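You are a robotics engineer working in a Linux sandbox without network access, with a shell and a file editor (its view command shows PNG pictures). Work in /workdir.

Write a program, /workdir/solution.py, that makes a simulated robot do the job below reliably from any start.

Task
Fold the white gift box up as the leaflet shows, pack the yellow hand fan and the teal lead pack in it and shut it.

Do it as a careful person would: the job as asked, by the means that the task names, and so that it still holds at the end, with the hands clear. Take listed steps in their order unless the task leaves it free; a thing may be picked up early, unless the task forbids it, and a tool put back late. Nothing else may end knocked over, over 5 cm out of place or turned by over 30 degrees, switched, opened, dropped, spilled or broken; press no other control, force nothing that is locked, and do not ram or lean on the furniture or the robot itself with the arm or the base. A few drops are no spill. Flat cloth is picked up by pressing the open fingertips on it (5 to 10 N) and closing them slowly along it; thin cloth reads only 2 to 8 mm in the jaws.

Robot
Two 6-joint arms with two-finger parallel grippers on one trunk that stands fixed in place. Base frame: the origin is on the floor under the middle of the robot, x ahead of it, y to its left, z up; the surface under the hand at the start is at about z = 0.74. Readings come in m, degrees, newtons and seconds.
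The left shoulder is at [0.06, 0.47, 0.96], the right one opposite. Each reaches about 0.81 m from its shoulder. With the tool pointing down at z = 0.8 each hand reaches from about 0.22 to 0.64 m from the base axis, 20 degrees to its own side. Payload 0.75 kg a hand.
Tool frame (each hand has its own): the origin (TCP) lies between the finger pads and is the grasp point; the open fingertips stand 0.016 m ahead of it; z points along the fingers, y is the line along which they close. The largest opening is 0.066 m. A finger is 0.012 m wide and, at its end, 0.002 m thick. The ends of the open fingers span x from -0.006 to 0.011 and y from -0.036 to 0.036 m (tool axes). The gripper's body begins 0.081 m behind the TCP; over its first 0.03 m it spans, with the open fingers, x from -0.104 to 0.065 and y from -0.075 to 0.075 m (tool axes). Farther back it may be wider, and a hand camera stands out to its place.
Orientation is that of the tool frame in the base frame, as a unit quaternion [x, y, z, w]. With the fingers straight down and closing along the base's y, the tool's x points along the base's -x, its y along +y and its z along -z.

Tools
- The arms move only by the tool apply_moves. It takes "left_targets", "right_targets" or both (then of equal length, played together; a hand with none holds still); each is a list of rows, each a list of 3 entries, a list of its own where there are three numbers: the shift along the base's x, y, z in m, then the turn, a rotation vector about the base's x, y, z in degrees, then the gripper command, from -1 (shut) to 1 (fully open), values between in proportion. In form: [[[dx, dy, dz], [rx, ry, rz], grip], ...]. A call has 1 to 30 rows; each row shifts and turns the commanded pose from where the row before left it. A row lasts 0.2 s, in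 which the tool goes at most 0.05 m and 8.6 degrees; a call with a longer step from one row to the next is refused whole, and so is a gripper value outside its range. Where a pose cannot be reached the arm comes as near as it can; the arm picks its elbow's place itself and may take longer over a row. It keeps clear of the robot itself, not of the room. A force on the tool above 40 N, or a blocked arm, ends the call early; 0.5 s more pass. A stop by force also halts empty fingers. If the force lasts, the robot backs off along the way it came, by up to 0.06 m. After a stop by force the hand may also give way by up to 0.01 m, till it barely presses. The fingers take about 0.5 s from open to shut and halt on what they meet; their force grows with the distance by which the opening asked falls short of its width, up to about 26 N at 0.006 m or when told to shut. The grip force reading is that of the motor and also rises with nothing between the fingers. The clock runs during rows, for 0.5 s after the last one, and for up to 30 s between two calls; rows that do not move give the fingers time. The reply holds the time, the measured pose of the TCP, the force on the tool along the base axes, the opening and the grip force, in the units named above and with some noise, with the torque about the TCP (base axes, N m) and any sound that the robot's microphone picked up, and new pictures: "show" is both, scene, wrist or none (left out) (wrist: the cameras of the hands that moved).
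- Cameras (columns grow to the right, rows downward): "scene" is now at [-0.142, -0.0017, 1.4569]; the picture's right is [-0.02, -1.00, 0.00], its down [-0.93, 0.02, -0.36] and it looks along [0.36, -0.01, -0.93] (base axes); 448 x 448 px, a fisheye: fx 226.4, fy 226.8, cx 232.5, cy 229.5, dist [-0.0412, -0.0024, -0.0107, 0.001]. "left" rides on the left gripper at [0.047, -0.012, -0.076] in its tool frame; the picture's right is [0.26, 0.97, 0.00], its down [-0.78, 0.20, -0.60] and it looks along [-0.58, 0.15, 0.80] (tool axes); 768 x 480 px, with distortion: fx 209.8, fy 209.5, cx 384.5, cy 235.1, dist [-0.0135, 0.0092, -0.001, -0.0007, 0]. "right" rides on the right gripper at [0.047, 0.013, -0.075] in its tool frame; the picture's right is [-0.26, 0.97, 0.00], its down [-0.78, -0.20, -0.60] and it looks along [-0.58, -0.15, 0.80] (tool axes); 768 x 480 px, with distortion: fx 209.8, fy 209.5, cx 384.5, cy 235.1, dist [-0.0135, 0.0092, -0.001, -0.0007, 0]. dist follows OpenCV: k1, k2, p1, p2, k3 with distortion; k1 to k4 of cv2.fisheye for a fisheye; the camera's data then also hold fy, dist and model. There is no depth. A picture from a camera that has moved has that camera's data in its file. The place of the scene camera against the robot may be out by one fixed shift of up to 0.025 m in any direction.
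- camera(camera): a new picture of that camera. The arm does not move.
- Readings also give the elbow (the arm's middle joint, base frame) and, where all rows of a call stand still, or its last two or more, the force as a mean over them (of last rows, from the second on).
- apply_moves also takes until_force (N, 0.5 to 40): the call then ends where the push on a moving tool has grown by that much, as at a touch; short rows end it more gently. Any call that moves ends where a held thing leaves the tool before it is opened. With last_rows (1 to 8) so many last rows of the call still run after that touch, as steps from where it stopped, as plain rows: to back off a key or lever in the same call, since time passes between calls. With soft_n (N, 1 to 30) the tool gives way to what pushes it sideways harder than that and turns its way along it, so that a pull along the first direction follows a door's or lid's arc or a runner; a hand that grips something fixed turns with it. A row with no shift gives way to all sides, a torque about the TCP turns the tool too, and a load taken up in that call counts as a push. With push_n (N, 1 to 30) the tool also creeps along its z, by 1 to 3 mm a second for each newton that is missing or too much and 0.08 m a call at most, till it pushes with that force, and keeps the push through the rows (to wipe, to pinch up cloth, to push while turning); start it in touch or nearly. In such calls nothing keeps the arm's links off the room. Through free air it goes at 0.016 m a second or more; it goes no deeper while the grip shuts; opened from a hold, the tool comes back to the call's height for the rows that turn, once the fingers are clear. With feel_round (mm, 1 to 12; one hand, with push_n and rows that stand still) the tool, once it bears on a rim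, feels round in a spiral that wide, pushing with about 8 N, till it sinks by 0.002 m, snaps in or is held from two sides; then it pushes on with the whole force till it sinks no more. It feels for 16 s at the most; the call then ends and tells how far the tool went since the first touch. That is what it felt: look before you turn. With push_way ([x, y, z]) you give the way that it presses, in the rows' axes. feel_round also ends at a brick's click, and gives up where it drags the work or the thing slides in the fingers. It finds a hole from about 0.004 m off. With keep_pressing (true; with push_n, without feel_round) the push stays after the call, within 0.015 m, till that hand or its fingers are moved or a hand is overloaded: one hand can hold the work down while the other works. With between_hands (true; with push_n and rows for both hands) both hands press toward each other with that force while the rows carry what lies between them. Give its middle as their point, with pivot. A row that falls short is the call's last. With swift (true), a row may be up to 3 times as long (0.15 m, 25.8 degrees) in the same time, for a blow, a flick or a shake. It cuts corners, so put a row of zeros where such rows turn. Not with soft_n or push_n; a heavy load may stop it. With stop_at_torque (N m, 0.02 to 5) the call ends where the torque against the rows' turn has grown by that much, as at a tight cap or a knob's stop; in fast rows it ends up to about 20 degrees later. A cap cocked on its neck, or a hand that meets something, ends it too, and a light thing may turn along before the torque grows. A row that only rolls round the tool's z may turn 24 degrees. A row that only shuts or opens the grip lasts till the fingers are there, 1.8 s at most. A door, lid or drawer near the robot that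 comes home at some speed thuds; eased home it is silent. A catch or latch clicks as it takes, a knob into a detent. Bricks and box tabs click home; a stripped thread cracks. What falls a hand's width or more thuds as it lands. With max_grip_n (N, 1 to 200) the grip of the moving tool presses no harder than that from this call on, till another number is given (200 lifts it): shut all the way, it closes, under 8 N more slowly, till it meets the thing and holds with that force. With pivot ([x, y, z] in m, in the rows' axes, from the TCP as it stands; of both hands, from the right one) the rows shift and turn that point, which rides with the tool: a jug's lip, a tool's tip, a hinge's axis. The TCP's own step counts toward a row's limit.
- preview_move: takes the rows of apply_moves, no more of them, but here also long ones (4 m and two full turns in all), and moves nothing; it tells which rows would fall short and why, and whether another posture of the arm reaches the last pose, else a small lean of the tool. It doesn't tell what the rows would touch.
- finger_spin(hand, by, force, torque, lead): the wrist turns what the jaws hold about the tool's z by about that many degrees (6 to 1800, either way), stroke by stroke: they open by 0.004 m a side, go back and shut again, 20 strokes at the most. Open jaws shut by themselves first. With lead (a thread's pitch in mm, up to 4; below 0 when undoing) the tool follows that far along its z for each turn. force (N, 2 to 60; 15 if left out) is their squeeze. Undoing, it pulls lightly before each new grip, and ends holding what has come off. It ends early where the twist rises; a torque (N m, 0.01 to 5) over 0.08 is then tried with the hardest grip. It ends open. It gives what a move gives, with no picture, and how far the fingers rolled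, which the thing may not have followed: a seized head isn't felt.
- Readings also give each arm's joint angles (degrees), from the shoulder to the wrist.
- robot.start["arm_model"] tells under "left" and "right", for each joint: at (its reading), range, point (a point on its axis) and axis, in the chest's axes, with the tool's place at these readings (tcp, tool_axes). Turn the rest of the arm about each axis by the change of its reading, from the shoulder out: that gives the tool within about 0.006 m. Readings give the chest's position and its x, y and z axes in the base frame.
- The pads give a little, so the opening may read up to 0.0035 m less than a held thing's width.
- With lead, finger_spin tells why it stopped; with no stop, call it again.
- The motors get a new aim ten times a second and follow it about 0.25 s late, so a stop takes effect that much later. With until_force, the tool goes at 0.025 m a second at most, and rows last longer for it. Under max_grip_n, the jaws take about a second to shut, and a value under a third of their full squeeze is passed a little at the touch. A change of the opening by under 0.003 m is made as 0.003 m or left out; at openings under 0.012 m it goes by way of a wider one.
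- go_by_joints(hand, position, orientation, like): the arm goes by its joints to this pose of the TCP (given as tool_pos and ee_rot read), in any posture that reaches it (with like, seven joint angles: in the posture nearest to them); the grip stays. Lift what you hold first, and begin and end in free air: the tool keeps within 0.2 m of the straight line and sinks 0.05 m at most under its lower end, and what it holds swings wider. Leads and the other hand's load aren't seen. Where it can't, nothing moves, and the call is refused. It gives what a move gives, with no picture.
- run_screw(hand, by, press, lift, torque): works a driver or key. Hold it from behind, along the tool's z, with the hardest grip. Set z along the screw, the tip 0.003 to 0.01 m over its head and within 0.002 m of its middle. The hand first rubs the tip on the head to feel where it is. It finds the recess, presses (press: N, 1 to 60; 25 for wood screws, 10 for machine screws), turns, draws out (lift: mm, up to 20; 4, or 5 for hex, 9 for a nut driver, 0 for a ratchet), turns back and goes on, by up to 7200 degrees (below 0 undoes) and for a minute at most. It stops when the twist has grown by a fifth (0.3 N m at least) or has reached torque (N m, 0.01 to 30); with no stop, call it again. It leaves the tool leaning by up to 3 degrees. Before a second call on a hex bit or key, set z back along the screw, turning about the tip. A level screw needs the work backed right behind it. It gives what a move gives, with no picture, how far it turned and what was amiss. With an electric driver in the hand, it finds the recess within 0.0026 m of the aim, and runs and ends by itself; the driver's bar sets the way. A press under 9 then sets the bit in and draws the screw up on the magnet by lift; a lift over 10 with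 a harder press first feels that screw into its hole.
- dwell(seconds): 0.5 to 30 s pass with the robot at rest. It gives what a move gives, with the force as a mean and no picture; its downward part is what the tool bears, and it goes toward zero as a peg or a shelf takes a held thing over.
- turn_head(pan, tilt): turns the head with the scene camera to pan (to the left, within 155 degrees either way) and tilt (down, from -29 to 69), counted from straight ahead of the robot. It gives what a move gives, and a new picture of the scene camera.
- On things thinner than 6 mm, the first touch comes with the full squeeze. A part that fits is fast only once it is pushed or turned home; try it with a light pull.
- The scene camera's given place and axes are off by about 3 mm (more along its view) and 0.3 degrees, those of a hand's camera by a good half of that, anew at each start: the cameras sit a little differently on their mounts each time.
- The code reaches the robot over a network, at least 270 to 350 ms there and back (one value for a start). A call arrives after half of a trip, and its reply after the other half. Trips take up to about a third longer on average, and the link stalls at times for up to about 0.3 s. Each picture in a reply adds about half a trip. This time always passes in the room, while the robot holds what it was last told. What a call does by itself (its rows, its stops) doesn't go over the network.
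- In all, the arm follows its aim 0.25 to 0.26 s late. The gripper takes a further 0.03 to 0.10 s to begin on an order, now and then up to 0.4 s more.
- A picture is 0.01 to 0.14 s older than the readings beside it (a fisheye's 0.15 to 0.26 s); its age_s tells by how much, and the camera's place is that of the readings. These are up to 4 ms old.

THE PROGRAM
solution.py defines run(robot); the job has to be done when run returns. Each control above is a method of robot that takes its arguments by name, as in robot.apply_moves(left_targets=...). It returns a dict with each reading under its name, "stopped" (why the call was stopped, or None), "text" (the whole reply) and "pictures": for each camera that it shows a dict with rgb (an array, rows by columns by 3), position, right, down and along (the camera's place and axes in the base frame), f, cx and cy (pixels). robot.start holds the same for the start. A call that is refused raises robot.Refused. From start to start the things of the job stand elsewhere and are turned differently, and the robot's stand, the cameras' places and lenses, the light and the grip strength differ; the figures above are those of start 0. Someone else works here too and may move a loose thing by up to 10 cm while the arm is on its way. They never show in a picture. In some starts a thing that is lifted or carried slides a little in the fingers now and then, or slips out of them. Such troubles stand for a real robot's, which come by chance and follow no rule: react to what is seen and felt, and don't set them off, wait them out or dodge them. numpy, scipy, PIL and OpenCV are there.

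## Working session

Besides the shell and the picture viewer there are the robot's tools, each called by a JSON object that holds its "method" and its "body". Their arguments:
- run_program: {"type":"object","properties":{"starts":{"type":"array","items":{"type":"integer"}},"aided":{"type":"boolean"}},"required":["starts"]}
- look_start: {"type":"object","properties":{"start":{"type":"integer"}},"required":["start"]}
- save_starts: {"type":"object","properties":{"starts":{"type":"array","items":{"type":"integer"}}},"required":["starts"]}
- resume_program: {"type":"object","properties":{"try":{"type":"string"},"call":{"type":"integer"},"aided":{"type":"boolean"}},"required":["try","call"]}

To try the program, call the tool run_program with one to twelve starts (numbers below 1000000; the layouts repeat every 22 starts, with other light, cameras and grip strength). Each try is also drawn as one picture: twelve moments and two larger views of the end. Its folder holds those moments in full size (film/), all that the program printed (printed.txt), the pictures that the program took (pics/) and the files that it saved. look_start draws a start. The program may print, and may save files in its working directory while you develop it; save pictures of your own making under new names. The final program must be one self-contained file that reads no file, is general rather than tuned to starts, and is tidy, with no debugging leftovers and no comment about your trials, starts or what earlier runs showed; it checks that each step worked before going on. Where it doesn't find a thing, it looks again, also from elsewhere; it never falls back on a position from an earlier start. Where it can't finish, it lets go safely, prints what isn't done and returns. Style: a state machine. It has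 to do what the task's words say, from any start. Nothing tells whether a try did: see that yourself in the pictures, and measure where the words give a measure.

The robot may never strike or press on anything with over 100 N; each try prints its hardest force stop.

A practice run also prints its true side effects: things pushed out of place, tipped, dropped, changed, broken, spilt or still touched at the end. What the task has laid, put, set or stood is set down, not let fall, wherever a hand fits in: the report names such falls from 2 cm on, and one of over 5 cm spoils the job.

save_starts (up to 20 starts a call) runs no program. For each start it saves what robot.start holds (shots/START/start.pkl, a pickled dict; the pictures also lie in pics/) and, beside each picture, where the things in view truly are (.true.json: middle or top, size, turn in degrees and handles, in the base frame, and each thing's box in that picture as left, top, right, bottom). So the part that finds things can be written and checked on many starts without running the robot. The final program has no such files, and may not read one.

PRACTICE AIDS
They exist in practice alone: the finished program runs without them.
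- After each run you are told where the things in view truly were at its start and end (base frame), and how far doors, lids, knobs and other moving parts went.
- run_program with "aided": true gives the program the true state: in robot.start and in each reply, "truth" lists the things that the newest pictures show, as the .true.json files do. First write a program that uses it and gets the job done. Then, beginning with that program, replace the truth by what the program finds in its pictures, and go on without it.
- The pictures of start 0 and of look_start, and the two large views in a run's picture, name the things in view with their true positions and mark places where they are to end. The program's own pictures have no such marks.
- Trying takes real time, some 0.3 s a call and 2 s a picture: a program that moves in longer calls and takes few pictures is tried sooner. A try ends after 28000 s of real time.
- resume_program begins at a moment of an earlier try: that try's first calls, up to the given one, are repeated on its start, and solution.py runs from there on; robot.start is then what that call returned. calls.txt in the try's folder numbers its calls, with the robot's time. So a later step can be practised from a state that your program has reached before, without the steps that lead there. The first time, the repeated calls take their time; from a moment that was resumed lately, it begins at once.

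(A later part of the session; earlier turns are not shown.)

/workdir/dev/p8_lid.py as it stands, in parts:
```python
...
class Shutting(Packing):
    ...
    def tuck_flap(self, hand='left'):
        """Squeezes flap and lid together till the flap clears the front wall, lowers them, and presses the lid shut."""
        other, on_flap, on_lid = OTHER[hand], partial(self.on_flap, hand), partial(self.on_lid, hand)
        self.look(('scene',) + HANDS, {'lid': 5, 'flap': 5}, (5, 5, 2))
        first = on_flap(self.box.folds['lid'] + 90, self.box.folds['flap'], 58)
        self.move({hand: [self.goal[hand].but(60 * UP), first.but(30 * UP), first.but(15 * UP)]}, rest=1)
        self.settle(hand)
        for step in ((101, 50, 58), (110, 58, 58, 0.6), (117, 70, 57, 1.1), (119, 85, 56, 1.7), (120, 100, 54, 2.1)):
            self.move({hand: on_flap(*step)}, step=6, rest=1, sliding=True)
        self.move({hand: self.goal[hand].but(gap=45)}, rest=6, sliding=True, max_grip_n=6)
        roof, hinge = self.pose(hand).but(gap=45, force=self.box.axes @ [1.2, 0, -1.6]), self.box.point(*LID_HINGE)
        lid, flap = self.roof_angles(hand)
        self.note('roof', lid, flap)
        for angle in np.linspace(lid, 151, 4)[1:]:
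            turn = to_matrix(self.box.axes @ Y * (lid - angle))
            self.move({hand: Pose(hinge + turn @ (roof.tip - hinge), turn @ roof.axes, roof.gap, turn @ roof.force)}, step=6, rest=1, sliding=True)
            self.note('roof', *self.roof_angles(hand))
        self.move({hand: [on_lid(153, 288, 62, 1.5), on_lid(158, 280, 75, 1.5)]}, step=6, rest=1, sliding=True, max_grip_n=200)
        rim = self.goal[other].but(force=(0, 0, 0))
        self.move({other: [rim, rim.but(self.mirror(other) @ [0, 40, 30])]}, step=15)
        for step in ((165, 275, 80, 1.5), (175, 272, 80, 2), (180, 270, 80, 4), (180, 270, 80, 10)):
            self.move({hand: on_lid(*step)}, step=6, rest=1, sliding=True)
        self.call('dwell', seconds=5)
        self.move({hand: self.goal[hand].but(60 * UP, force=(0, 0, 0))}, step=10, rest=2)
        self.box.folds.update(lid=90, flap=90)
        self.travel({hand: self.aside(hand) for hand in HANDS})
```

View /workdir/runs/071_start14/film.png

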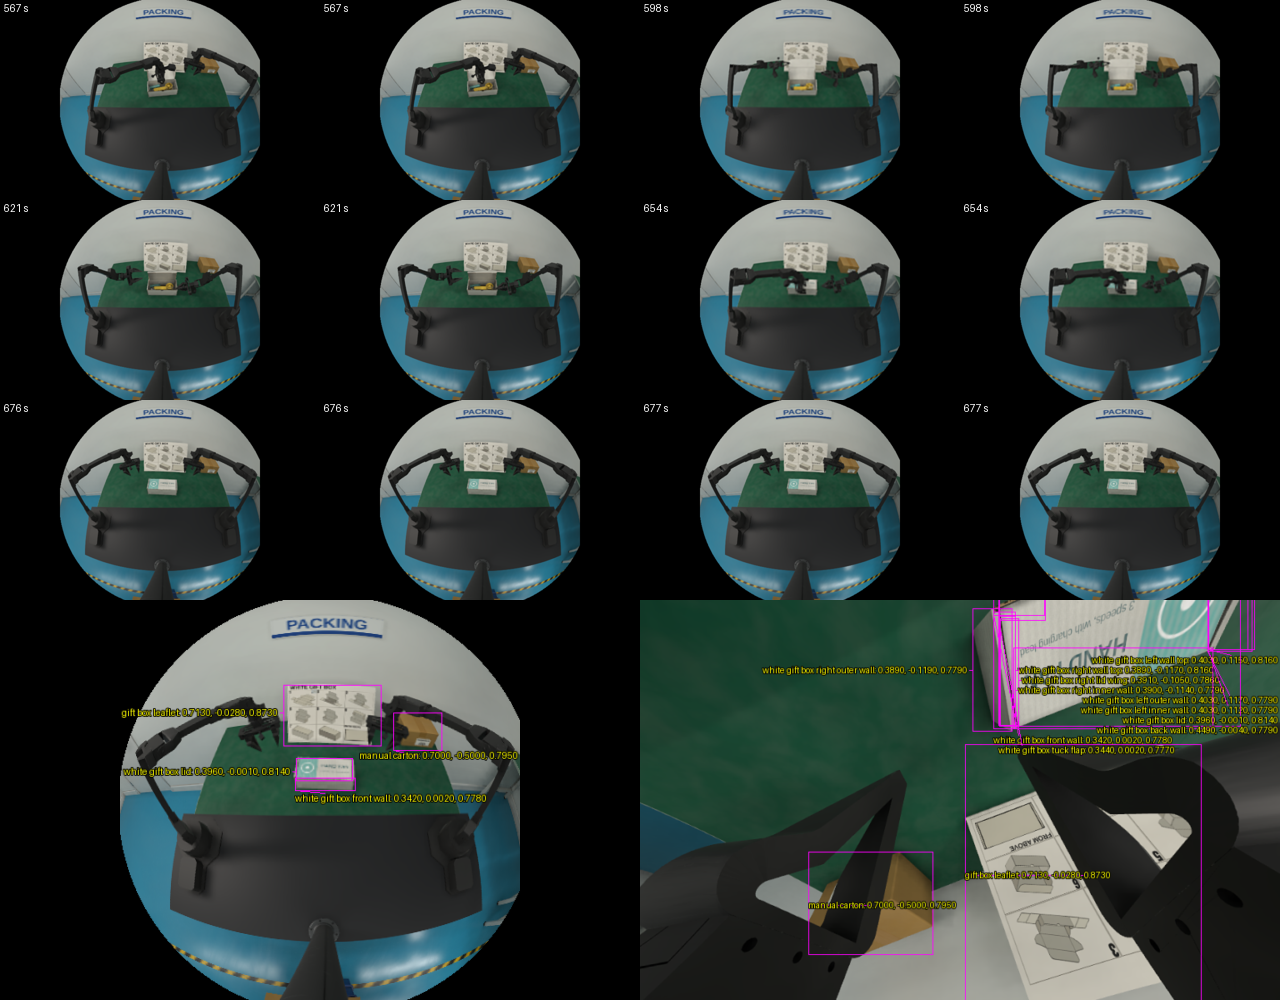

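```bash
cd /workdir; sed -i "s/force=self.box.axes @ \[1.2, 0, -1.6\]/force=self.box.axes @ [0.3, 0, -1.2]/; s/np.linspace(lid, 151, 4)/np.linspace(lid, 147, 4)/" dev/p8_lid.py; ./mr b1
```

```text
(no output)
```

{"method": "run_program", "body": {"starts": [22,23,24,25,26,27,28,29,30,31,32,33], "aided": true}}

```text
start 22: the program ran to its end; ended at 413 s after 169 calls; force stops 0; side effects: gift box right back ear is still touched; gift box left roll is still touched; picture: runs/072_start22/film.png
truly, at the start (base frame, m): white gift box middle [0.365, -0.142, 0.741], turned -119.0 degrees; yellow hand fan middle [0.522, 0.285, 0.774], turned -55.0 degrees; white gift box inside top [0.369, -0.144, 0.742], turned -119.0 degrees; teal lead pack middle [0.353, -0.448, 0.751], turned 29.0 degrees; white gift box left front ear middle [0.356, 0.024, 0.741], turned to -0.0 degrees (shut 90.0, open 0.0); white gift box left outer wall middle [0.442, -0.006, 0.741], turned to -0.0 degrees (shut 90.0, open 0.0); white gift box left wall top middle [0.462, 0.029, 0.741], turned to 0.0 degrees (shut 90.0, open 0.0); white gift box left inner wall middle [0.481, 0.063, 0.741], turned to 0.0 degrees (shut 90.0, open 0.0); white gift box front wall middle [0.286, -0.097, 0.741], turned to -0.0 degrees (shut 90.0, open 0.0); white gift box left back ear middle [0.512, -0.064, 0.741], turned to 0.0 degrees (shut 90.0, open 0.0); white gift box right outer wall middle [0.289, -0.278, 0.741], turned to -0.0 degrees (shut 90.0, open 0.0); white gift box right back ear middle [0.374, -0.307, 0.741], turned to 0.0 degrees (shut 90.0, open 0.0); white gift box right wall top middle [0.269, -0.312, 0.741], turned to 0.0 degrees (shut 90.0, open 0.0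); white gift box right front ear middle [0.219, -0.22, 0.741], turned to -0.0 degrees (shut 90.0, open 0.0); white gift box right inner wall middle [0.25, -0.347, 0.741], turned to 0.0 degrees (shut 90.0, open 0.0); white gift box back wall middle [0.445, -0.187, 0.741], turned to -0.0 degrees (shut 90.0, open 0.0)
truly, at the end (base frame, m): white gift box middle [0.375, 0.008, 0.741], turned -85.0 degrees; yellow hand fan middle [0.422, 0.456, 0.774], turned 0.0 degrees; white gift box inside top [0.379, 0.009, 0.742], turned -85.0 degrees; teal lead pack middle [0.353, -0.448, 0.751], turned 29.0 degrees; white gift box left wall top middle [0.365, 0.125, 0.816], turned to 78.6 degrees (shut 90.0, open 0.0); white gift box right back ear middle [0.414, -0.106, 0.776], turned to 87.1 degrees (shut 90.0, open 0.0); white gift box left inner wall middle [0.366, 0.112, 0.781], turned to 86.0 degrees (shut 90.0, open 0.0); white gift box left outer wall middle [0.365, 0.127, 0.779], turned to 89.3 degrees (shut 90.0, open 0.0); white gift box right front ear middle [0.354, -0.112, 0.778], turned to 85.3 degrees (shut 90.0, open 0.0); white gift box left back ear middle [0.394, 0.126, 0.776], turned to 89.5 degrees (shut 90.0, open 0.0); white gift box left front ear middle [0.334, 0.121, 0.778], turned to 89.4 degrees (shut 90.0, open 0.0); white gift box right outer wall middle [0.388, -0.147, 0.741], turned to 0.5 degrees (shut 90.0, open 0.0); white gift box right lid wing middle [0.485, -0.093, 0.849], turned to 89.6 degrees (shut 90.0, open 0.0); white gift box right wall top middle [0.392, -0.187, 0.742], turned to -0.0 degrees (shut 90.0, open 0.0); white gift box left lid wing middle [0.466, 0.131, 0.849], turned to 80.4 degrees (shut 90.0, open 0.0); white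 gift box back wall middle [0.427, 0.013, 0.779], turned to 91.1 degrees (shut 90.0, open 0.0)
truly, parts that move: white gift box left front ear turns from 90 (shut) to 0 (open) degrees: -0 at the start, -74.9 to 166 on the way, 89.4 at the end; white gift box left outer wall turns from 90 (shut) to 0 (open) degrees: -0 at the start, -0.4 to 89.9 on the way, 89.3 at the end; white gift box left wall top turns from 90 (shut) to 0 (open) degrees: 0 at the start, -3.5 to 96.5 on the way, 78.6 at the end; white gift box left inner wall turns from 90 (shut) to 0 (open) degrees: 0 at the start, 0 to 108.6 on the way, 86 at the end; white gift box front wall turns from 90 (shut) to 0 (open) degrees: -0 at the start, -0 to 163.5 on the way, 88.4 at the end; white gift box left back ear turns from 90 (shut) to 0 (open) degrees: 0 at the start, -76.7 to 151.9 on the way, 89.5 at the end; white gift box right outer wall turns from 90 (shut) to 0 (open) degrees: -0 at the start, -0 to 1.1 on the way, 0.5 at the end; white gift box right back ear turns from 90 (shut) to 0 (open) degrees: 0 at the start, -76.7 to 156.3 on the way, 87.1 at the end
<run_path>.Trouble: the left side wall did not click ['body:1484', 'stage:1470', 'side:1140', 'seat_side:1133']
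n169 real 625 (375, 8, 5.0, 0) back=91 front=88 lbe=90 lfe=89 li=86 lo=89 lt=79 lw=80 lid=-86 rbe=87 rfe=85 rw=90

start 23: the program ran to its end; ended at 462 s after 195 calls; force stops 0; side effects: gift box right back ear is still touched; gift box left roll is still touched; picture: runs/072_start23/film.png
truly, at the start (base frame, m): white gift box middle [0.305, -0.015, 0.741], turned -121.0 degrees; yellow hand fan middle [0.439, 0.25, 0.774], turned 139.0 degrees; white gift box inside top [0.308, -0.017, 0.742], turned -121.0 degrees; teal lead pack middle [0.326, -0.32, 0.751], turned -145.0 degrees; white gift box right lid wing middle [0.39, -0.227, 0.741], turned to 0.0 degrees (shut 90.0, open 0.0); white gift box left front ear middle [0.3, 0.15, 0.741], turned to -0.0 degrees (shut 90.0, open 0.0); white gift box right back ear middle [0.31, -0.181, 0.741], turned to 0.0 degrees (shut 90.0, open 0.0); white gift box front wall middle [0.227, 0.031, 0.741], turned to -0.0 degrees (shut 90.0, open 0.0); white gift box left outer wall middle [0.385, 0.119, 0.741], turned to 0.0 degrees (shut 90.0, open 0.0); white gift box left wall top middle [0.405, 0.153, 0.741], turned to -0.0 degrees (shut 90.0, open 0.0); white gift box right outer wall middle [0.225, -0.149, 0.741], turned to -0.0 degrees (shut 90.0, open 0.0); white gift box right wall top middle [0.205, -0.184, 0.741], turned to 0.0 degrees (shut 90.0, open 0.0); white gift box lid middle [0.46, -0.108, 0.741], turned to -0.0 degrees (shut 90.0, open 0.0); white gift box back wall middle [0.383, -0.062, 0.741], turned to -0.0 degrees (shut 90.0, open 0.0); white gift box right inner wall middle [0.185, -0.217, 0.741], turned to 0.0 degrees (shut 90.0, open 0.0); white gift box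 left inner wall middle [0.425, 0.187, 0.741], turned to -0.0 degrees (shut 90.0, open 0.0)
truly, at the end (base frame, m): white gift box middle [0.395, 0.01, 0.741], turned -88.0 degrees; yellow hand fan middle [0.413, 0.459, 0.774], turned -180.0 degrees; white gift box inside top [0.399, 0.011, 0.742], turned -88.0 degrees; teal lead pack middle [0.428, -0.37, 0.751], turned -180.0 degrees; white gift box left wall top middle [0.391, 0.127, 0.817], turned to 76.6 degrees (shut 90.0, open 0.0); white gift box right back ear middle [0.428, -0.105, 0.776], turned to 88.0 degrees (shut 90.0, open 0.0); white gift box left inner wall middle [0.391, 0.124, 0.78], turned to 102.8 degrees (shut 90.0, open 0.0); white gift box left outer wall middle [0.39, 0.129, 0.779], turned to 89.7 degrees (shut 90.0, open 0.0); white gift box right front ear middle [0.368, -0.109, 0.778], turned to 84.8 degrees (shut 90.0, open 0.0); white gift box left front ear middle [0.36, 0.125, 0.778], turned to 89.5 degrees (shut 90.0, open 0.0); white gift box left back ear middle [0.42, 0.128, 0.776], turned to 89.5 degrees (shut 90.0, open 0.0); white gift box right outer wall middle [0.4, -0.145, 0.741], turned to 0.3 degrees (shut 90.0, open 0.0); white gift box right lid wing middle [0.499, -0.096, 0.85], turned to 89.1 degrees (shut 90.0, open 0.0); white gift box right wall top middle [0.402, -0.185, 0.741], turned to 0.0 degrees (shut 90.0, open 0.0); white gift box left lid wing middle [0.491, 0.129, 0.85], turned to 80.1 degrees (shut 90.0, open 0.0); white gift box back wall middle [0.447, 0.012, 0.779], turned to 91.2 degrees (shut 90.0, open 0.0)
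truly, parts that move: white gift box right lid wing turns from 90 (shut) to 0 (open) degrees: 0 at the start, 0 to 172 on the way, 89.1 at the end; white gift box left front ear turns from 90 (shut) to 0 (open) degrees: -0 at the start, -74.4 to 163.6 on the way, 89.5 at the end; white gift box right back ear turns from 90 (shut) to 0 (open) degrees: 0 at the start, -72.9 to 155.5 on the way, 88 at the end; white gift box front wall turns from 90 (shut) to 0 (open) degrees: -0 at the start, -0 to 163.3 on the way, 88.5 at the end; white gift box left outer wall turns from 90 (shut) to 0 (open) degrees: 0 at the start, -0.4 to 90.3 on the way, 89.7 at the end; white gift box left wall top turns from 90 (shut) to 0 (open) degrees: -0 at the start, -1.6 to 97.3 on the way, 76.6 at the end; white gift box right outer wall turns from 90 (shut) to 0 (open) degrees: -0 at the start, -0 to 1.3 on the way, 0.3 at the end; white gift box right wall top turns from 90 (shut) to 0 (open) degrees: 0 at the start, 0 to 0.3 on the way, 0 at the end
<run_path>.Trouble: the left side wall did not click ['body:1484', 'stage:1470', 'side:1140', 'seat_side:1133']
n195 real 673 (395, 10, 2.0, 0) back=91 front=88 lbe=90 lfe=90 li=103 lo=90 lt=76 lw=80 lid=-85 rbe=88 rfe=85 rw=89

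start 24: the program ran to its end; ended at 630 s after 265 calls; force stops 0; side effects: none; picture: runs/072_start24/film.png
truly, at the start (base frame, m): white gift box middle [0.312, 0.018, 0.741], turned -87.0 degrees; yellow hand fan middle [0.448, 0.446, 0.774], turned -15.0 degrees; white gift box inside top [0.316, 0.018, 0.742], turned -87.0 degrees; teal lead pack middle [0.44, -0.285, 0.751], turned -155.0 degrees; white gift box left back ear middle [0.393, 0.163, 0.741], turned to 0.0 degrees (shut 90.0, open 0.0); white gift box right outer wall middle [0.322, -0.138, 0.741], turned to -0.0 degrees (shut 90.0, open 0.0); white gift box right back ear middle [0.41, -0.116, 0.741], turned to 0.0 degrees (shut 90.0, open 0.0); white gift box left wall top middle [0.301, 0.214, 0.741], turned to 0.0 degrees (shut 90.0, open 0.0); white gift box left inner wall middle [0.298, 0.253, 0.741], turned to 0.0 degrees (shut 90.0, open 0.0); white gift box left outer wall middle [0.303, 0.174, 0.741], turned to -0.0 degrees (shut 90.0, open 0.0); white gift box right wall top middle [0.324, -0.177, 0.741], turned to 0.0 degrees (shut 90.0, open 0.0); white gift box back wall middle [0.403, 0.024, 0.741], turned to -0.0 degrees (shut 90.0, open 0.0); white gift box left lid wing middle [0.485, 0.167, 0.741], turned to 0.0 degrees (shut 90.0, open 0.0); white gift box right front ear middle [0.232, -0.127, 0.741], turned to -0.0 degrees (shut 90.0, open 0.0); white gift box right inner wall middle [0.327, -0.217, 0.741], turned to 0.0 degrees (shut 90.0, open 0.0); white gift box front wall middle [0.222, 0.013, 0.741], turned to -0.0 degrees (shut 90.0, open 0.0)
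truly, at the end (base frame, m): white gift box middle [0.386, 0.007, 0.741], turned -91.0 degrees; yellow hand fan middle [0.375, 0.011, 0.776], turned 89.0 degrees; white gift box inside top [0.39, 0.007, 0.742], turned -91.0 degrees; teal lead pack middle [0.423, 0.061, 0.753], turned -86.0 degrees; white gift box left lid wing middle [0.385, 0.111, 0.839], turned to 101.2 degrees (shut 90.0, open 0.0); white gift box right lid wing middle [0.382, -0.097, 0.839], turned to 102.9 degrees (shut 90.0, open 0.0); white gift box left wall top middle [0.388, 0.123, 0.816], turned to 88.6 degrees (shut 90.0, open 0.0); white gift box right wall top middle [0.385, -0.109, 0.816], turned to 96.4 degrees (shut 90.0, open 0.0); white gift box left outer wall middle [0.388, 0.125, 0.779], turned to 89.7 degrees (shut 90.0, open 0.0); white gift box right outer wall middle [0.385, -0.112, 0.779], turned to 89.7 degrees (shut 90.0, open 0.0); white gift box tuck flap middle [0.338, 0.007, 0.902], turned to 42.0 degrees (shut 90.0, open 0.0); white gift box lid middle [0.405, 0.006, 0.856], turned to 38.4 degrees (shut 90.0, open 0.0); white gift box back wall middle [0.439, 0.006, 0.779], turned to 91.0 degrees (shut 90.0, open 0.0); white gift box front wall middle [0.333, 0.008, 0.778], turned to 90.9 degrees (shut 90.0, open 0.0); gift box leaflet middle [0.762, 0.002, 0.873], turned -92.0 degrees
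truly, parts that move: white gift box left back ear turns from 90 (shut) to 0 (open) degrees: 0 at the start, -72.4 to 154.4 on the way, 89.5 at the end; white gift box right outer wall turns from 90 (shut) to 0 (open) degrees: -0 at the start, -0.5 to 90.3 on the way, 89.7 at the end; white gift box right back ear turns from 90 (shut) to 0 (open) degrees: 0 at the start, -72.5 to 153.8 on the way, 89.5 at the end; white gift box left wall top turns from 90 (shut) to 0 (open) degrees: 0 at the start, -3.6 to 94 on the way, 88.6 at the end; white gift box left inner wall turns from 90 (shut) to 0 (open) degrees: 0 at the start, 0 to 100.4 on the way, 90.8 at the end; white gift box left outer wall turns from 90 (shut) to 0 (open) degrees: -0 at the start, -0.1 to 90.3 on the way, 89.7 at the end; white gift box right wall top turns from 90 (shut) to 0 (open) degrees: 0 at the start, -3.6 to 100.5 on the way, 96.4 at the end; white gift box back wall turns from 90 (shut) to 0 (open) degrees: -0 at the start, -0 to 164.6 on the way, 91 at the end
n265 real 960 (386, 7, -1.0, 0) back=91 flap=42 front=91 lbe=90 lfe=90 li=91 lo=90 lt=89 lw=101 lid=38 rbe=90 rfe=90 ri=83 ro=90 rt=96 rw=103

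start 25: the program ran to its end; ended at 723 s after 305 calls; force stops 0; side effects: none; picture: runs/072_start25/film.png
truly, at the start (base frame, m): white gift box middle [0.331, 0.029, 0.741], turned -97.0 degrees; yellow hand fan middle [0.549, 0.343, 0.774], turned 13.0 degrees; white gift box inside top [0.335, 0.029, 0.742], turned -97.0 degrees; teal lead pack middle [0.421, -0.259, 0.751], turned 108.0 degrees; white gift box left outer wall middle [0.351, 0.184, 0.741], turned to -0.0 degrees (shut 90.0, open 0.0); white gift box left wall top middle [0.356, 0.223, 0.741], turned to 0.0 degrees (shut 90.0, open 0.0); white gift box left inner wall middle [0.361, 0.262, 0.741], turned to 0.0 degrees (shut 90.0, open 0.0); white gift box left back ear middle [0.438, 0.156, 0.741], turned to 0.0 degrees (shut 90.0, open 0.0); white gift box left front ear middle [0.261, 0.179, 0.741], turned to -0.0 degrees (shut 90.0, open 0.0); white gift box left lid wing middle [0.528, 0.143, 0.741], turned to 0.0 degrees (shut 90.0, open 0.0); white gift box right outer wall middle [0.311, -0.126, 0.741], turned to -0.0 degrees (shut 90.0, open 0.0); white gift box right back ear middle [0.402, -0.121, 0.741], turned to 0.0 degrees (shut 90.0, open 0.0); white gift box right wall top middle [0.306, -0.165, 0.741], turned to 0.0 degrees (shut 90.0, open 0.0); white gift box back wall middle [0.422, 0.017, 0.741], turned to -0.0 degrees (shut 90.0, open 0.0); white gift box right inner wall middle [0.301, -0.204, 0.741], turned to 0.0 degrees (shut 90.0, open 0.0); white gift box right front ear middle [0.225, -0.098, 0.741], turned to -0.0 degrees (shut 90.0, open 0.0)
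truly, at the end (base frame, m): white gift box middle [0.396, -0.01, 0.741], turned -98.0 degrees; yellow hand fan middle [0.392, 0.0, 0.776], turned 80.0 degrees; white gift box inside top [0.4, -0.011, 0.742], turned -98.0 degrees; teal lead pack middle [0.434, 0.039, 0.753], turned -88.0 degrees; white gift box right lid wing middle [0.38, -0.113, 0.839], turned to 102.9 degrees (shut 90.0, open 0.0); white gift box right wall top middle [0.38, -0.126, 0.816], turned to 95.7 degrees (shut 90.0, open 0.0); white gift box left lid wing middle [0.408, 0.094, 0.839], turned to 100.9 degrees (shut 90.0, open 0.0); white gift box left wall top middle [0.412, 0.105, 0.816], turned to 87.4 degrees (shut 90.0, open 0.0); white gift box right outer wall middle [0.38, -0.128, 0.779], turned to 89.7 degrees (shut 90.0, open 0.0); white gift box right inner wall middle [0.381, -0.123, 0.779], turned to 83.8 degrees (shut 90.0, open 0.0); white gift box left outer wall middle [0.412, 0.107, 0.779], turned to 89.7 degrees (shut 90.0, open 0.0); white gift box tuck flap middle [0.363, -0.006, 0.925], turned to -4.3 degrees (shut 90.0, open 0.0); white gift box lid middle [0.415, -0.013, 0.856], turned to 38.5 degrees (shut 90.0, open 0.0); white gift box back wall middle [0.449, -0.018, 0.779], turned to 90.9 degrees (shut 90.0, open 0.0); white gift box front wall middle [0.343, -0.003, 0.778], turned to 89.6 degrees (shut 90.0, open 0.0); gift box leaflet middle [0.761, 0.097, 0.873], turned -90.0 degrees
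truly, parts that move: white gift box left outer wall turns from 90 (shut) to 0 (open) degrees: -0 at the start, -0.3 to 90.3 on the way, 89.7 at the end; white gift box left wall top turns from 90 (shut) to 0 (open) degrees: 0 at the start, -3.4 to 97.2 on the way, 87.4 at the end; white gift box left inner wall turns from 90 (shut) to 0 (open) degrees: 0 at the start, -0.3 to 103.1 on the way, 92.1 at the end; white gift box left back ear turns from 90 (shut) to 0 (open) degrees: 0 at the start, -69.6 to 154 on the way, 89.5 at the end; white gift box left front ear turns from 90 (shut) to 0 (open) degrees: -0 at the start, -74.7 to 158.2 on the way, 89.5 at the end; white gift box left lid wing turns from 90 (shut) to 0 (open) degrees: 0 at the start, 0 to 172 on the way, 100.9 at the end; white gift box right outer wall turns from 90 (shut) to 0 (open) degrees: -0 at the start, -0 to 90.4 on the way, 89.7 at the end; white gift box right back ear turns from 90 (shut) to 0 (open) degrees: 0 at the start, -69.6 to 153 on the way, 89.5 at the end
n305 real 1110 (396, -10, -8.0, 0) back=91 flap=-4 front=90 lbe=90 lfe=90 li=92 lo=90 lt=87 lw=101 lid=38 rbe=90 rfe=90 ri=84 ro=90 rt=96 rw=103

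start 26: the program ran to its end; ended at 451 s after 186 calls; force stops 0; side effects: gift box right back ear is still touched; gift box left roll is still touched; picture: runs/072_start26/film.png
truly, at the start (base frame, m): white gift box middle [0.338, -0.105, 0.741], turned -60.0 degrees; yellow hand fan middle [0.51, 0.328, 0.774], turned 47.0 degrees; white gift box inside top [0.342, -0.103, 0.742], turned -60.0 degrees; teal lead pack middle [0.312, -0.442, 0.751], turned -11.0 degrees; white gift box left back ear middle [0.345, 0.06, 0.741], turned to 0.0 degrees (shut 90.0, open 0.0); white gift box left lid wing middle [0.425, 0.105, 0.741], turned to 0.0 degrees (shut 90.0, open 0.0); white gift box left outer wall middle [0.26, 0.029, 0.741], turned to -0.0 degrees (shut 90.0, open 0.0); white gift box left wall top middle [0.24, 0.064, 0.741], turned to 0.0 degrees (shut 90.0, open 0.0); white gift box back wall middle [0.417, -0.059, 0.741], turned to -0.0 degrees (shut 90.0, open 0.0); white gift box left inner wall middle [0.22, 0.098, 0.741], turned to 0.0 degrees (shut 90.0, open 0.0); white gift box lid middle [0.495, -0.014, 0.741], turned to -0.0 degrees (shut 90.0, open 0.0); white gift box right front ear middle [0.332, -0.271, 0.741], turned to -0.0 degrees (shut 90.0, open 0.0); white gift box right outer wall middle [0.417, -0.24, 0.741], turned to -0.0 degrees (shut 90.0, open 0.0); white gift box right wall top middle [0.437, -0.274, 0.741], turned to 0.0 degrees (shut 90.0, open 0.0); white gift box front wall middle [0.26, -0.151, 0.741], turned to -0.0 degrees (shut 90.0, open 0.0); white gift box right back ear middle [0.486, -0.181, 0.741], turned to 0.0 degrees (shut 90.0, open 0.0)
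truly, at the end (base frame, m): white gift box middle [0.38, -0.006, 0.741], turned -86.0 degrees; yellow hand fan middle [0.428, 0.451, 0.774], turned 0.0 degrees; white gift box inside top [0.384, -0.006, 0.742], turned -86.0 degrees; teal lead pack middle [0.312, -0.442, 0.751], turned -11.0 degrees; white gift box left wall top middle [0.372, 0.111, 0.816], turned to 79.5 degrees (shut 90.0, open 0.0); white gift box right back ear middle [0.417, -0.121, 0.776], turned to 86.3 degrees (shut 90.0, open 0.0); white gift box left inner wall middle [0.373, 0.095, 0.782], turned to 80.5 degrees (shut 90.0, open 0.0); white gift box left outer wall middle [0.372, 0.113, 0.779], turned to 89.0 degrees (shut 90.0, open 0.0); white gift box right front ear middle [0.357, -0.126, 0.778], turned to 84.4 degrees (shut 90.0, open 0.0); white gift box left back ear middle [0.401, 0.112, 0.776], turned to 89.5 degrees (shut 90.0, open 0.0); white gift box left front ear middle [0.341, 0.108, 0.778], turned to 89.4 degrees (shut 90.0, open 0.0); white gift box right outer wall middle [0.39, -0.162, 0.741], turned to 0.5 degrees (shut 90.0, open 0.0); white gift box right lid wing middle [0.489, -0.113, 0.849], turned to 80.5 degrees (shut 90.0, open 0.0); white gift box left lid wing middle [0.473, 0.111, 0.849], turned to 89.8 degrees (shut 90.0, open 0.0); white gift box right wall top middle [0.393, -0.201, 0.742], turned to -0.0 degrees (shut 90.0, open 0.0); white gift box back wall middle [0.432, -0.002, 0.779], turned to 91.1 degrees (shut 90.0, open 0.0)
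truly, parts that move: white gift box left back ear turns from 90 (shut) to 0 (open) degrees: 0 at the start, -73.7 to 152.9 on the way, 89.5 at the end; white gift box left lid wing turns from 90 (shut) to 0 (open) degrees: 0 at the start, 0 to 172 on the way, 89.8 at the end; white gift box left outer wall turns from 90 (shut) to 0 (open) degrees: -0 at the start, -0.1 to 89.9 on the way, 89 at the end; white gift box left wall top turns from 90 (shut) to 0 (open) degrees: 0 at the start, -0.9 to 90.5 on the way, 79.5 at the end; white gift box back wall turns from 90 (shut) to 0 (open) degrees: -0 at the start, -0 to 165.2 on the way, 91.1 at the end; white gift box left inner wall turns from 90 (shut) to 0 (open) degrees: 0 at the start, 0 to 107.9 on the way, 80.5 at the end; white gift box lid turns from 90 (shut) to 0 (open) degrees: -0 at the start, -140 to 1.1 on the way, -86 at the end; white gift box right front ear turns from 90 (shut) to 0 (open) degrees: -0 at the start, -75.6 to 160.3 on the way, 84.4 at the end
<run_path>.Trouble: the left side wall did not click ['body:1484', 'stage:1470', 'side:1140', 'seat_side:1133']
n186 real 705 (380, -6, 4.0, 0) back=91 front=88 lbe=90 lfe=89 li=81 lo=89 lt=79 lw=90 lid=-86 rbe=86 rfe=84 rw=80

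start 27: the program ran to its end; ended at 619 s after 255 calls; force stops 0; side effects: gift box right roll is still touched; picture: runs/072_start27/film.png
truly, at the start (base frame, m): white gift box middle [0.341, 0.078, 0.741], turned -114.0 degrees; yellow hand fan middle [0.553, 0.484, 0.774], turned 107.0 degrees; white gift box inside top [0.344, 0.076, 0.742], turned -114.0 degrees; teal lead pack middle [0.51, -0.275, 0.751], turned -106.0 degrees; white gift box right back ear middle [0.366, -0.086, 0.741], turned to 0.0 degrees (shut 90.0, open 0.0); white gift box right outer wall middle [0.278, -0.065, 0.741], turned to -0.0 degrees (shut 90.0, open 0.0); white gift box right wall top middle [0.262, -0.101, 0.741], turned to 0.0 degrees (shut 90.0, open 0.0); white gift box left outer wall middle [0.404, 0.221, 0.741], turned to -0.0 degrees (shut 90.0, open 0.0); white gift box left front ear middle [0.315, 0.242, 0.741], turned to -0.0 degrees (shut 90.0, open 0.0); white gift box right inner wall middle [0.246, -0.137, 0.741], turned to 0.0 degrees (shut 90.0, open 0.0); white gift box left wall top middle [0.42, 0.257, 0.741], turned to 0.0 degrees (shut 90.0, open 0.0); white gift box right lid wing middle [0.45, -0.122, 0.741], turned to 0.0 degrees (shut 90.0, open 0.0); white gift box left inner wall middle [0.435, 0.293, 0.741], turned to 0.0 degrees (shut 90.0, open 0.0); white gift box left back ear middle [0.479, 0.17, 0.741], turned to 0.0 degrees (shut 90.0, open 0.0); white gift box back wall middle [0.424, 0.041, 0.741], turned to -0.0 degrees (shut 90.0, open 0.0); white gift box right front ear middle [0.203, -0.014, 0.741], turned to -0.0 degrees (shut 90.0, open 0.0)
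truly, at the end (base frame, m): white gift box middle [0.379, -0.002, 0.741], turned -90.0 degrees; yellow hand fan middle [0.374, -0.002, 0.778], turned 90.0 degrees; white gift box inside top [0.383, -0.002, 0.742], turned -90.0 degrees; teal lead pack middle [0.41, 0.05, 0.753], turned -100.0 degrees; white gift box right wall top middle [0.378, -0.119, 0.816], turned to 95.0 degrees (shut 90.0, open 0.0); white gift box right front ear middle [0.348, -0.118, 0.777], turned to 89.5 degrees (shut 90.0, open 0.0); white gift box right outer wall middle [0.378, -0.121, 0.779], turned to 89.7 degrees (shut 90.0, open 0.0); white gift box right inner wall middle [0.378, -0.116, 0.779], turned to 84.4 degrees (shut 90.0, open 0.0); white gift box right lid wing middle [0.405, -0.106, 0.869], turned to 103.2 degrees (shut 90.0, open 0.0); white gift box left lid wing middle [0.406, 0.102, 0.869], turned to 100.6 degrees (shut 90.0, open 0.0); white gift box left wall top middle [0.38, 0.114, 0.816], turned to 86.4 degrees (shut 90.0, open 0.0); white gift box front wall middle [0.325, -0.002, 0.778], turned to 89.5 degrees (shut 90.0, open 0.0); white gift box tuck flap middle [0.408, -0.003, 0.943], turned to 51.4 degrees (shut 90.0, open 0.0); white gift box left outer wall middle [0.38, 0.116, 0.779], turned to 89.7 degrees (shut 90.0, open 0.0); white gift box left inner wall middle [0.38, 0.111, 0.779], turned to 93.0 degrees (shut 90.0, open 0.0); white gift box left back ear middle [0.41, 0.114, 0.777], turned to 89.5 degrees (shut 90.0, open 0.0)
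truly, parts that move: white gift box right back ear turns from 90 (shut) to 0 (open) degrees: 0 at the start, -67.5 to 153.5 on the way, 89.5 at the end; white gift box right outer wall turns from 90 (shut) to 0 (open) degrees: -0 at the start, -0.1 to 90.3 on the way, 89.7 at the end; white gift box right wall top turns from 90 (shut) to 0 (open) degrees: 0 at the start, -3.5 to 95 on the way, 95 at the end; white gift box left outer wall turns from 90 (shut) to 0 (open) degrees: -0 at the start, -0.4 to 90.3 on the way, 89.7 at the end; white gift box left front ear turns from 90 (shut) to 0 (open) degrees: -0 at the start, -77.5 to 159.7 on the way, 89.5 at the end; white gift box right inner wall turns from 90 (shut) to 0 (open) degrees: 0 at the start, -0.3 to 104.5 on the way, 84.4 at the end; white gift box left wall top turns from 90 (shut) to 0 (open) degrees: 0 at the start, -3.6 to 88.5 on the way, 86.4 at the end; white gift box right lid wing turns from 90 (shut) to 0 (open) degrees: 0 at the start, 0 to 172 on the way, 103.2 at the end
<run_path>.Trouble: the left hand cannot reach [431. -32. 993.] ['body:1484', 'stage:1470', 'tuck_flap:1385', 'move:1446', 'move:716', '_row:684', 'solve:663']
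n255 real 949 (379, -2, 0.0, 0) back=90 flap=51 front=90 lbe=90 lfe=90 li=93 lo=90 lt=86 lw=101 lid=-1 rbe=90 rfe=90 ri=84 ro=90 rt=95 rw=103

start 28: the program ran to its end; ended at 706 s after 307 calls; force stops 0; side effects: none; picture: runs/072_start28/film.png
truly, at the start (base frame, m): white gift box middle [0.259, 0.034, 0.741], turned -104.0 degrees; yellow hand fan middle [0.428, 0.422, 0.774], turned 74.0 degrees; white gift box inside top [0.263, 0.033, 0.742], turned -104.0 degrees; teal lead pack middle [0.42, -0.283, 0.751], turned 80.0 degrees; white gift box right lid wing middle [0.402, -0.143, 0.741], turned to 0.0 degrees (shut 90.0, open 0.0); white gift box right back ear middle [0.313, -0.123, 0.741], turned to 0.0 degrees (shut 90.0, open 0.0); white gift box lid middle [0.435, -0.009, 0.741], turned to -0.0 degrees (shut 90.0, open 0.0); white gift box back wall middle [0.348, 0.013, 0.741], turned to -0.0 degrees (shut 90.0, open 0.0); white gift box tuck flap middle [0.519, -0.029, 0.741], turned to -0.0 degrees (shut 90.0, open 0.0); white gift box right outer wall middle [0.222, -0.118, 0.741], turned to -0.0 degrees (shut 90.0, open 0.0); white gift box right inner wall middle [0.204, -0.194, 0.741], turned to 0.0 degrees (shut 90.0, open 0.0); white gift box left wall top middle [0.305, 0.224, 0.741], turned to 0.0 degrees (shut 90.0, open 0.0); white gift box left inner wall middle [0.315, 0.262, 0.741], turned to 0.0 degrees (shut 90.0, open 0.0); white gift box left outer wall middle [0.296, 0.186, 0.741], turned to -0.0 degrees (shut 90.0, open 0.0); white gift box left lid wing middle [0.467, 0.126, 0.741], turned to 0.0 degrees (shut 90.0, open 0.0); white gift box left back ear middle [0.379, 0.149, 0.741],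 turned to 0.0 degrees (shut 90.0, open 0.0)
truly, at the end (base frame, m): white gift box middle [0.384, 0.002, 0.741], turned -91.0 degrees; teal lead pack middle [0.42, 0.055, 0.753], turned -85.0 degrees; white gift box right wall top middle [0.381, -0.114, 0.816], turned to 94.8 degrees (shut 90.0, open 0.0); white gift box left wall top middle [0.387, 0.118, 0.816], turned to 86.8 degrees (shut 90.0, open 0.0); white gift box right outer wall middle [0.38, -0.116, 0.779], turned to 89.7 degrees (shut 90.0, open 0.0); white gift box right lid wing middle [0.382, -0.102, 0.786], turned to 103.0 degrees (shut 90.0, open 0.0); white gift box right inner wall middle [0.381, -0.112, 0.779], turned to 85.2 degrees (shut 90.0, open 0.0); white gift box left outer wall middle [0.387, 0.121, 0.779], turned to 89.7 degrees (shut 90.0, open 0.0); white gift box left inner wall middle [0.387, 0.115, 0.779], turned to 92.6 degrees (shut 90.0, open 0.0); white gift box left lid wing middle [0.387, 0.099, 0.789], turned to 118.4 degrees (shut 90.0, open 0.0); white gift box lid middle [0.383, 0.002, 0.814], turned to 91.2 degrees (shut 90.0, open 0.0); white gift box back wall middle [0.436, 0.001, 0.779], turned to 91.0 degrees (shut 90.0, open 0.0); white gift box front wall middle [0.33, 0.003, 0.778], turned to 89.3 degrees (shut 90.0, open 0.0); white gift box tuck flap middle [0.332, 0.003, 0.777], turned to 88.4 degrees (shut 90.0, open 0.0); gift box leaflet middle [0.714, 0.03, 0.873], turned -88.0 degrees; manual carton middle [0.7, -0.45, 0.795], turned -88.0 degrees
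truly, parts that move: white gift box right lid wing turns from 90 (shut) to 0 (open) degrees: 0 at the start, 0 to 172 on the way, 103 at the end; white gift box right back ear turns from 90 (shut) to 0 (open) degrees: 0 at the start, -46.1 to 153.8 on the way, 89.5 at the end; white gift box lid turns from 90 (shut) to 0 (open) degrees: -0 at the start, -140 to 91.2 on the way, 91.2 at the end; white gift box back wall turns from 90 (shut) to 0 (open) degrees: -0 at the start, -0 to 157.8 on the way, 91 at the end; white gift box tuck flap turns from 90 (shut) to 0 (open) degrees: -0 at the start, -0 to 112.5 on the way, 88.4 at the end; white gift box right outer wall turns from 90 (shut) to 0 (open) degrees: -0 at the start, -0 to 90.2 on the way, 89.7 at the end; white gift box right inner wall turns from 90 (shut) to 0 (open) degrees: 0 at the start, 0 to 106.5 on the way, 85.2 at the end; white gift box left wall top turns from 90 (shut) to 0 (open) degrees: 0 at the start, -2 to 92 on the way, 86.8 at the end
n307 real 992 (384, 2, -1.0, 0) back=91 flap=88 front=89 lbe=90 lfe=90 li=93 lo=90 lt=87 lw=118 lid=91 rbe=90 rfe=90 ri=85 ro=90 rt=95 rw=103

start 29: the program ran to its end; ended at 763 s after 316 calls; force stops 0; side effects: none; picture: runs/072_start29/film.png
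truly, at the start (base frame, m): white gift box middle [0.337, 0.009, 0.741], turned -99.0 degrees; yellow hand fan middle [0.54, 0.305, 0.774], turned -92.0 degrees; white gift box inside top [0.341, 0.009, 0.742], turned -99.0 degrees; teal lead pack middle [0.391, -0.346, 0.751], turned -88.0 degrees; white gift box right outer wall middle [0.313, -0.145, 0.741], turned to -0.0 degrees (shut 90.0, open 0.0); white gift box right wall top middle [0.307, -0.184, 0.741], turned to 0.0 degrees (shut 90.0, open 0.0); white gift box right inner wall middle [0.301, -0.223, 0.741], turned to 0.0 degrees (shut 90.0, open 0.0); white gift box right back ear middle [0.404, -0.142, 0.741], turned to 0.0 degrees (shut 90.0, open 0.0); white gift box right front ear middle [0.227, -0.115, 0.741], turned to -0.0 degrees (shut 90.0, open 0.0); white gift box right lid wing middle [0.495, -0.155, 0.741], turned to 0.0 degrees (shut 90.0, open 0.0); white gift box back wall middle [0.427, -0.005, 0.741], turned to -0.0 degrees (shut 90.0, open 0.0); white gift box front wall middle [0.247, 0.023, 0.741], turned to -0.0 degrees (shut 90.0, open 0.0); white gift box lid middle [0.516, -0.018, 0.741], turned to -0.0 degrees (shut 90.0, open 0.0); white gift box tuck flap middle [0.602, -0.031, 0.741], turned to -0.0 degrees (shut 90.0, open 0.0); white gift box left back ear middle [0.446, 0.134, 0.741], turned to 0.0 degrees (shut 90.0, open 0.0); white gift box left front ear middle [0.27, 0.161, 0.741], turned to -0.0 degrees (shut 90.0, open 0.0)
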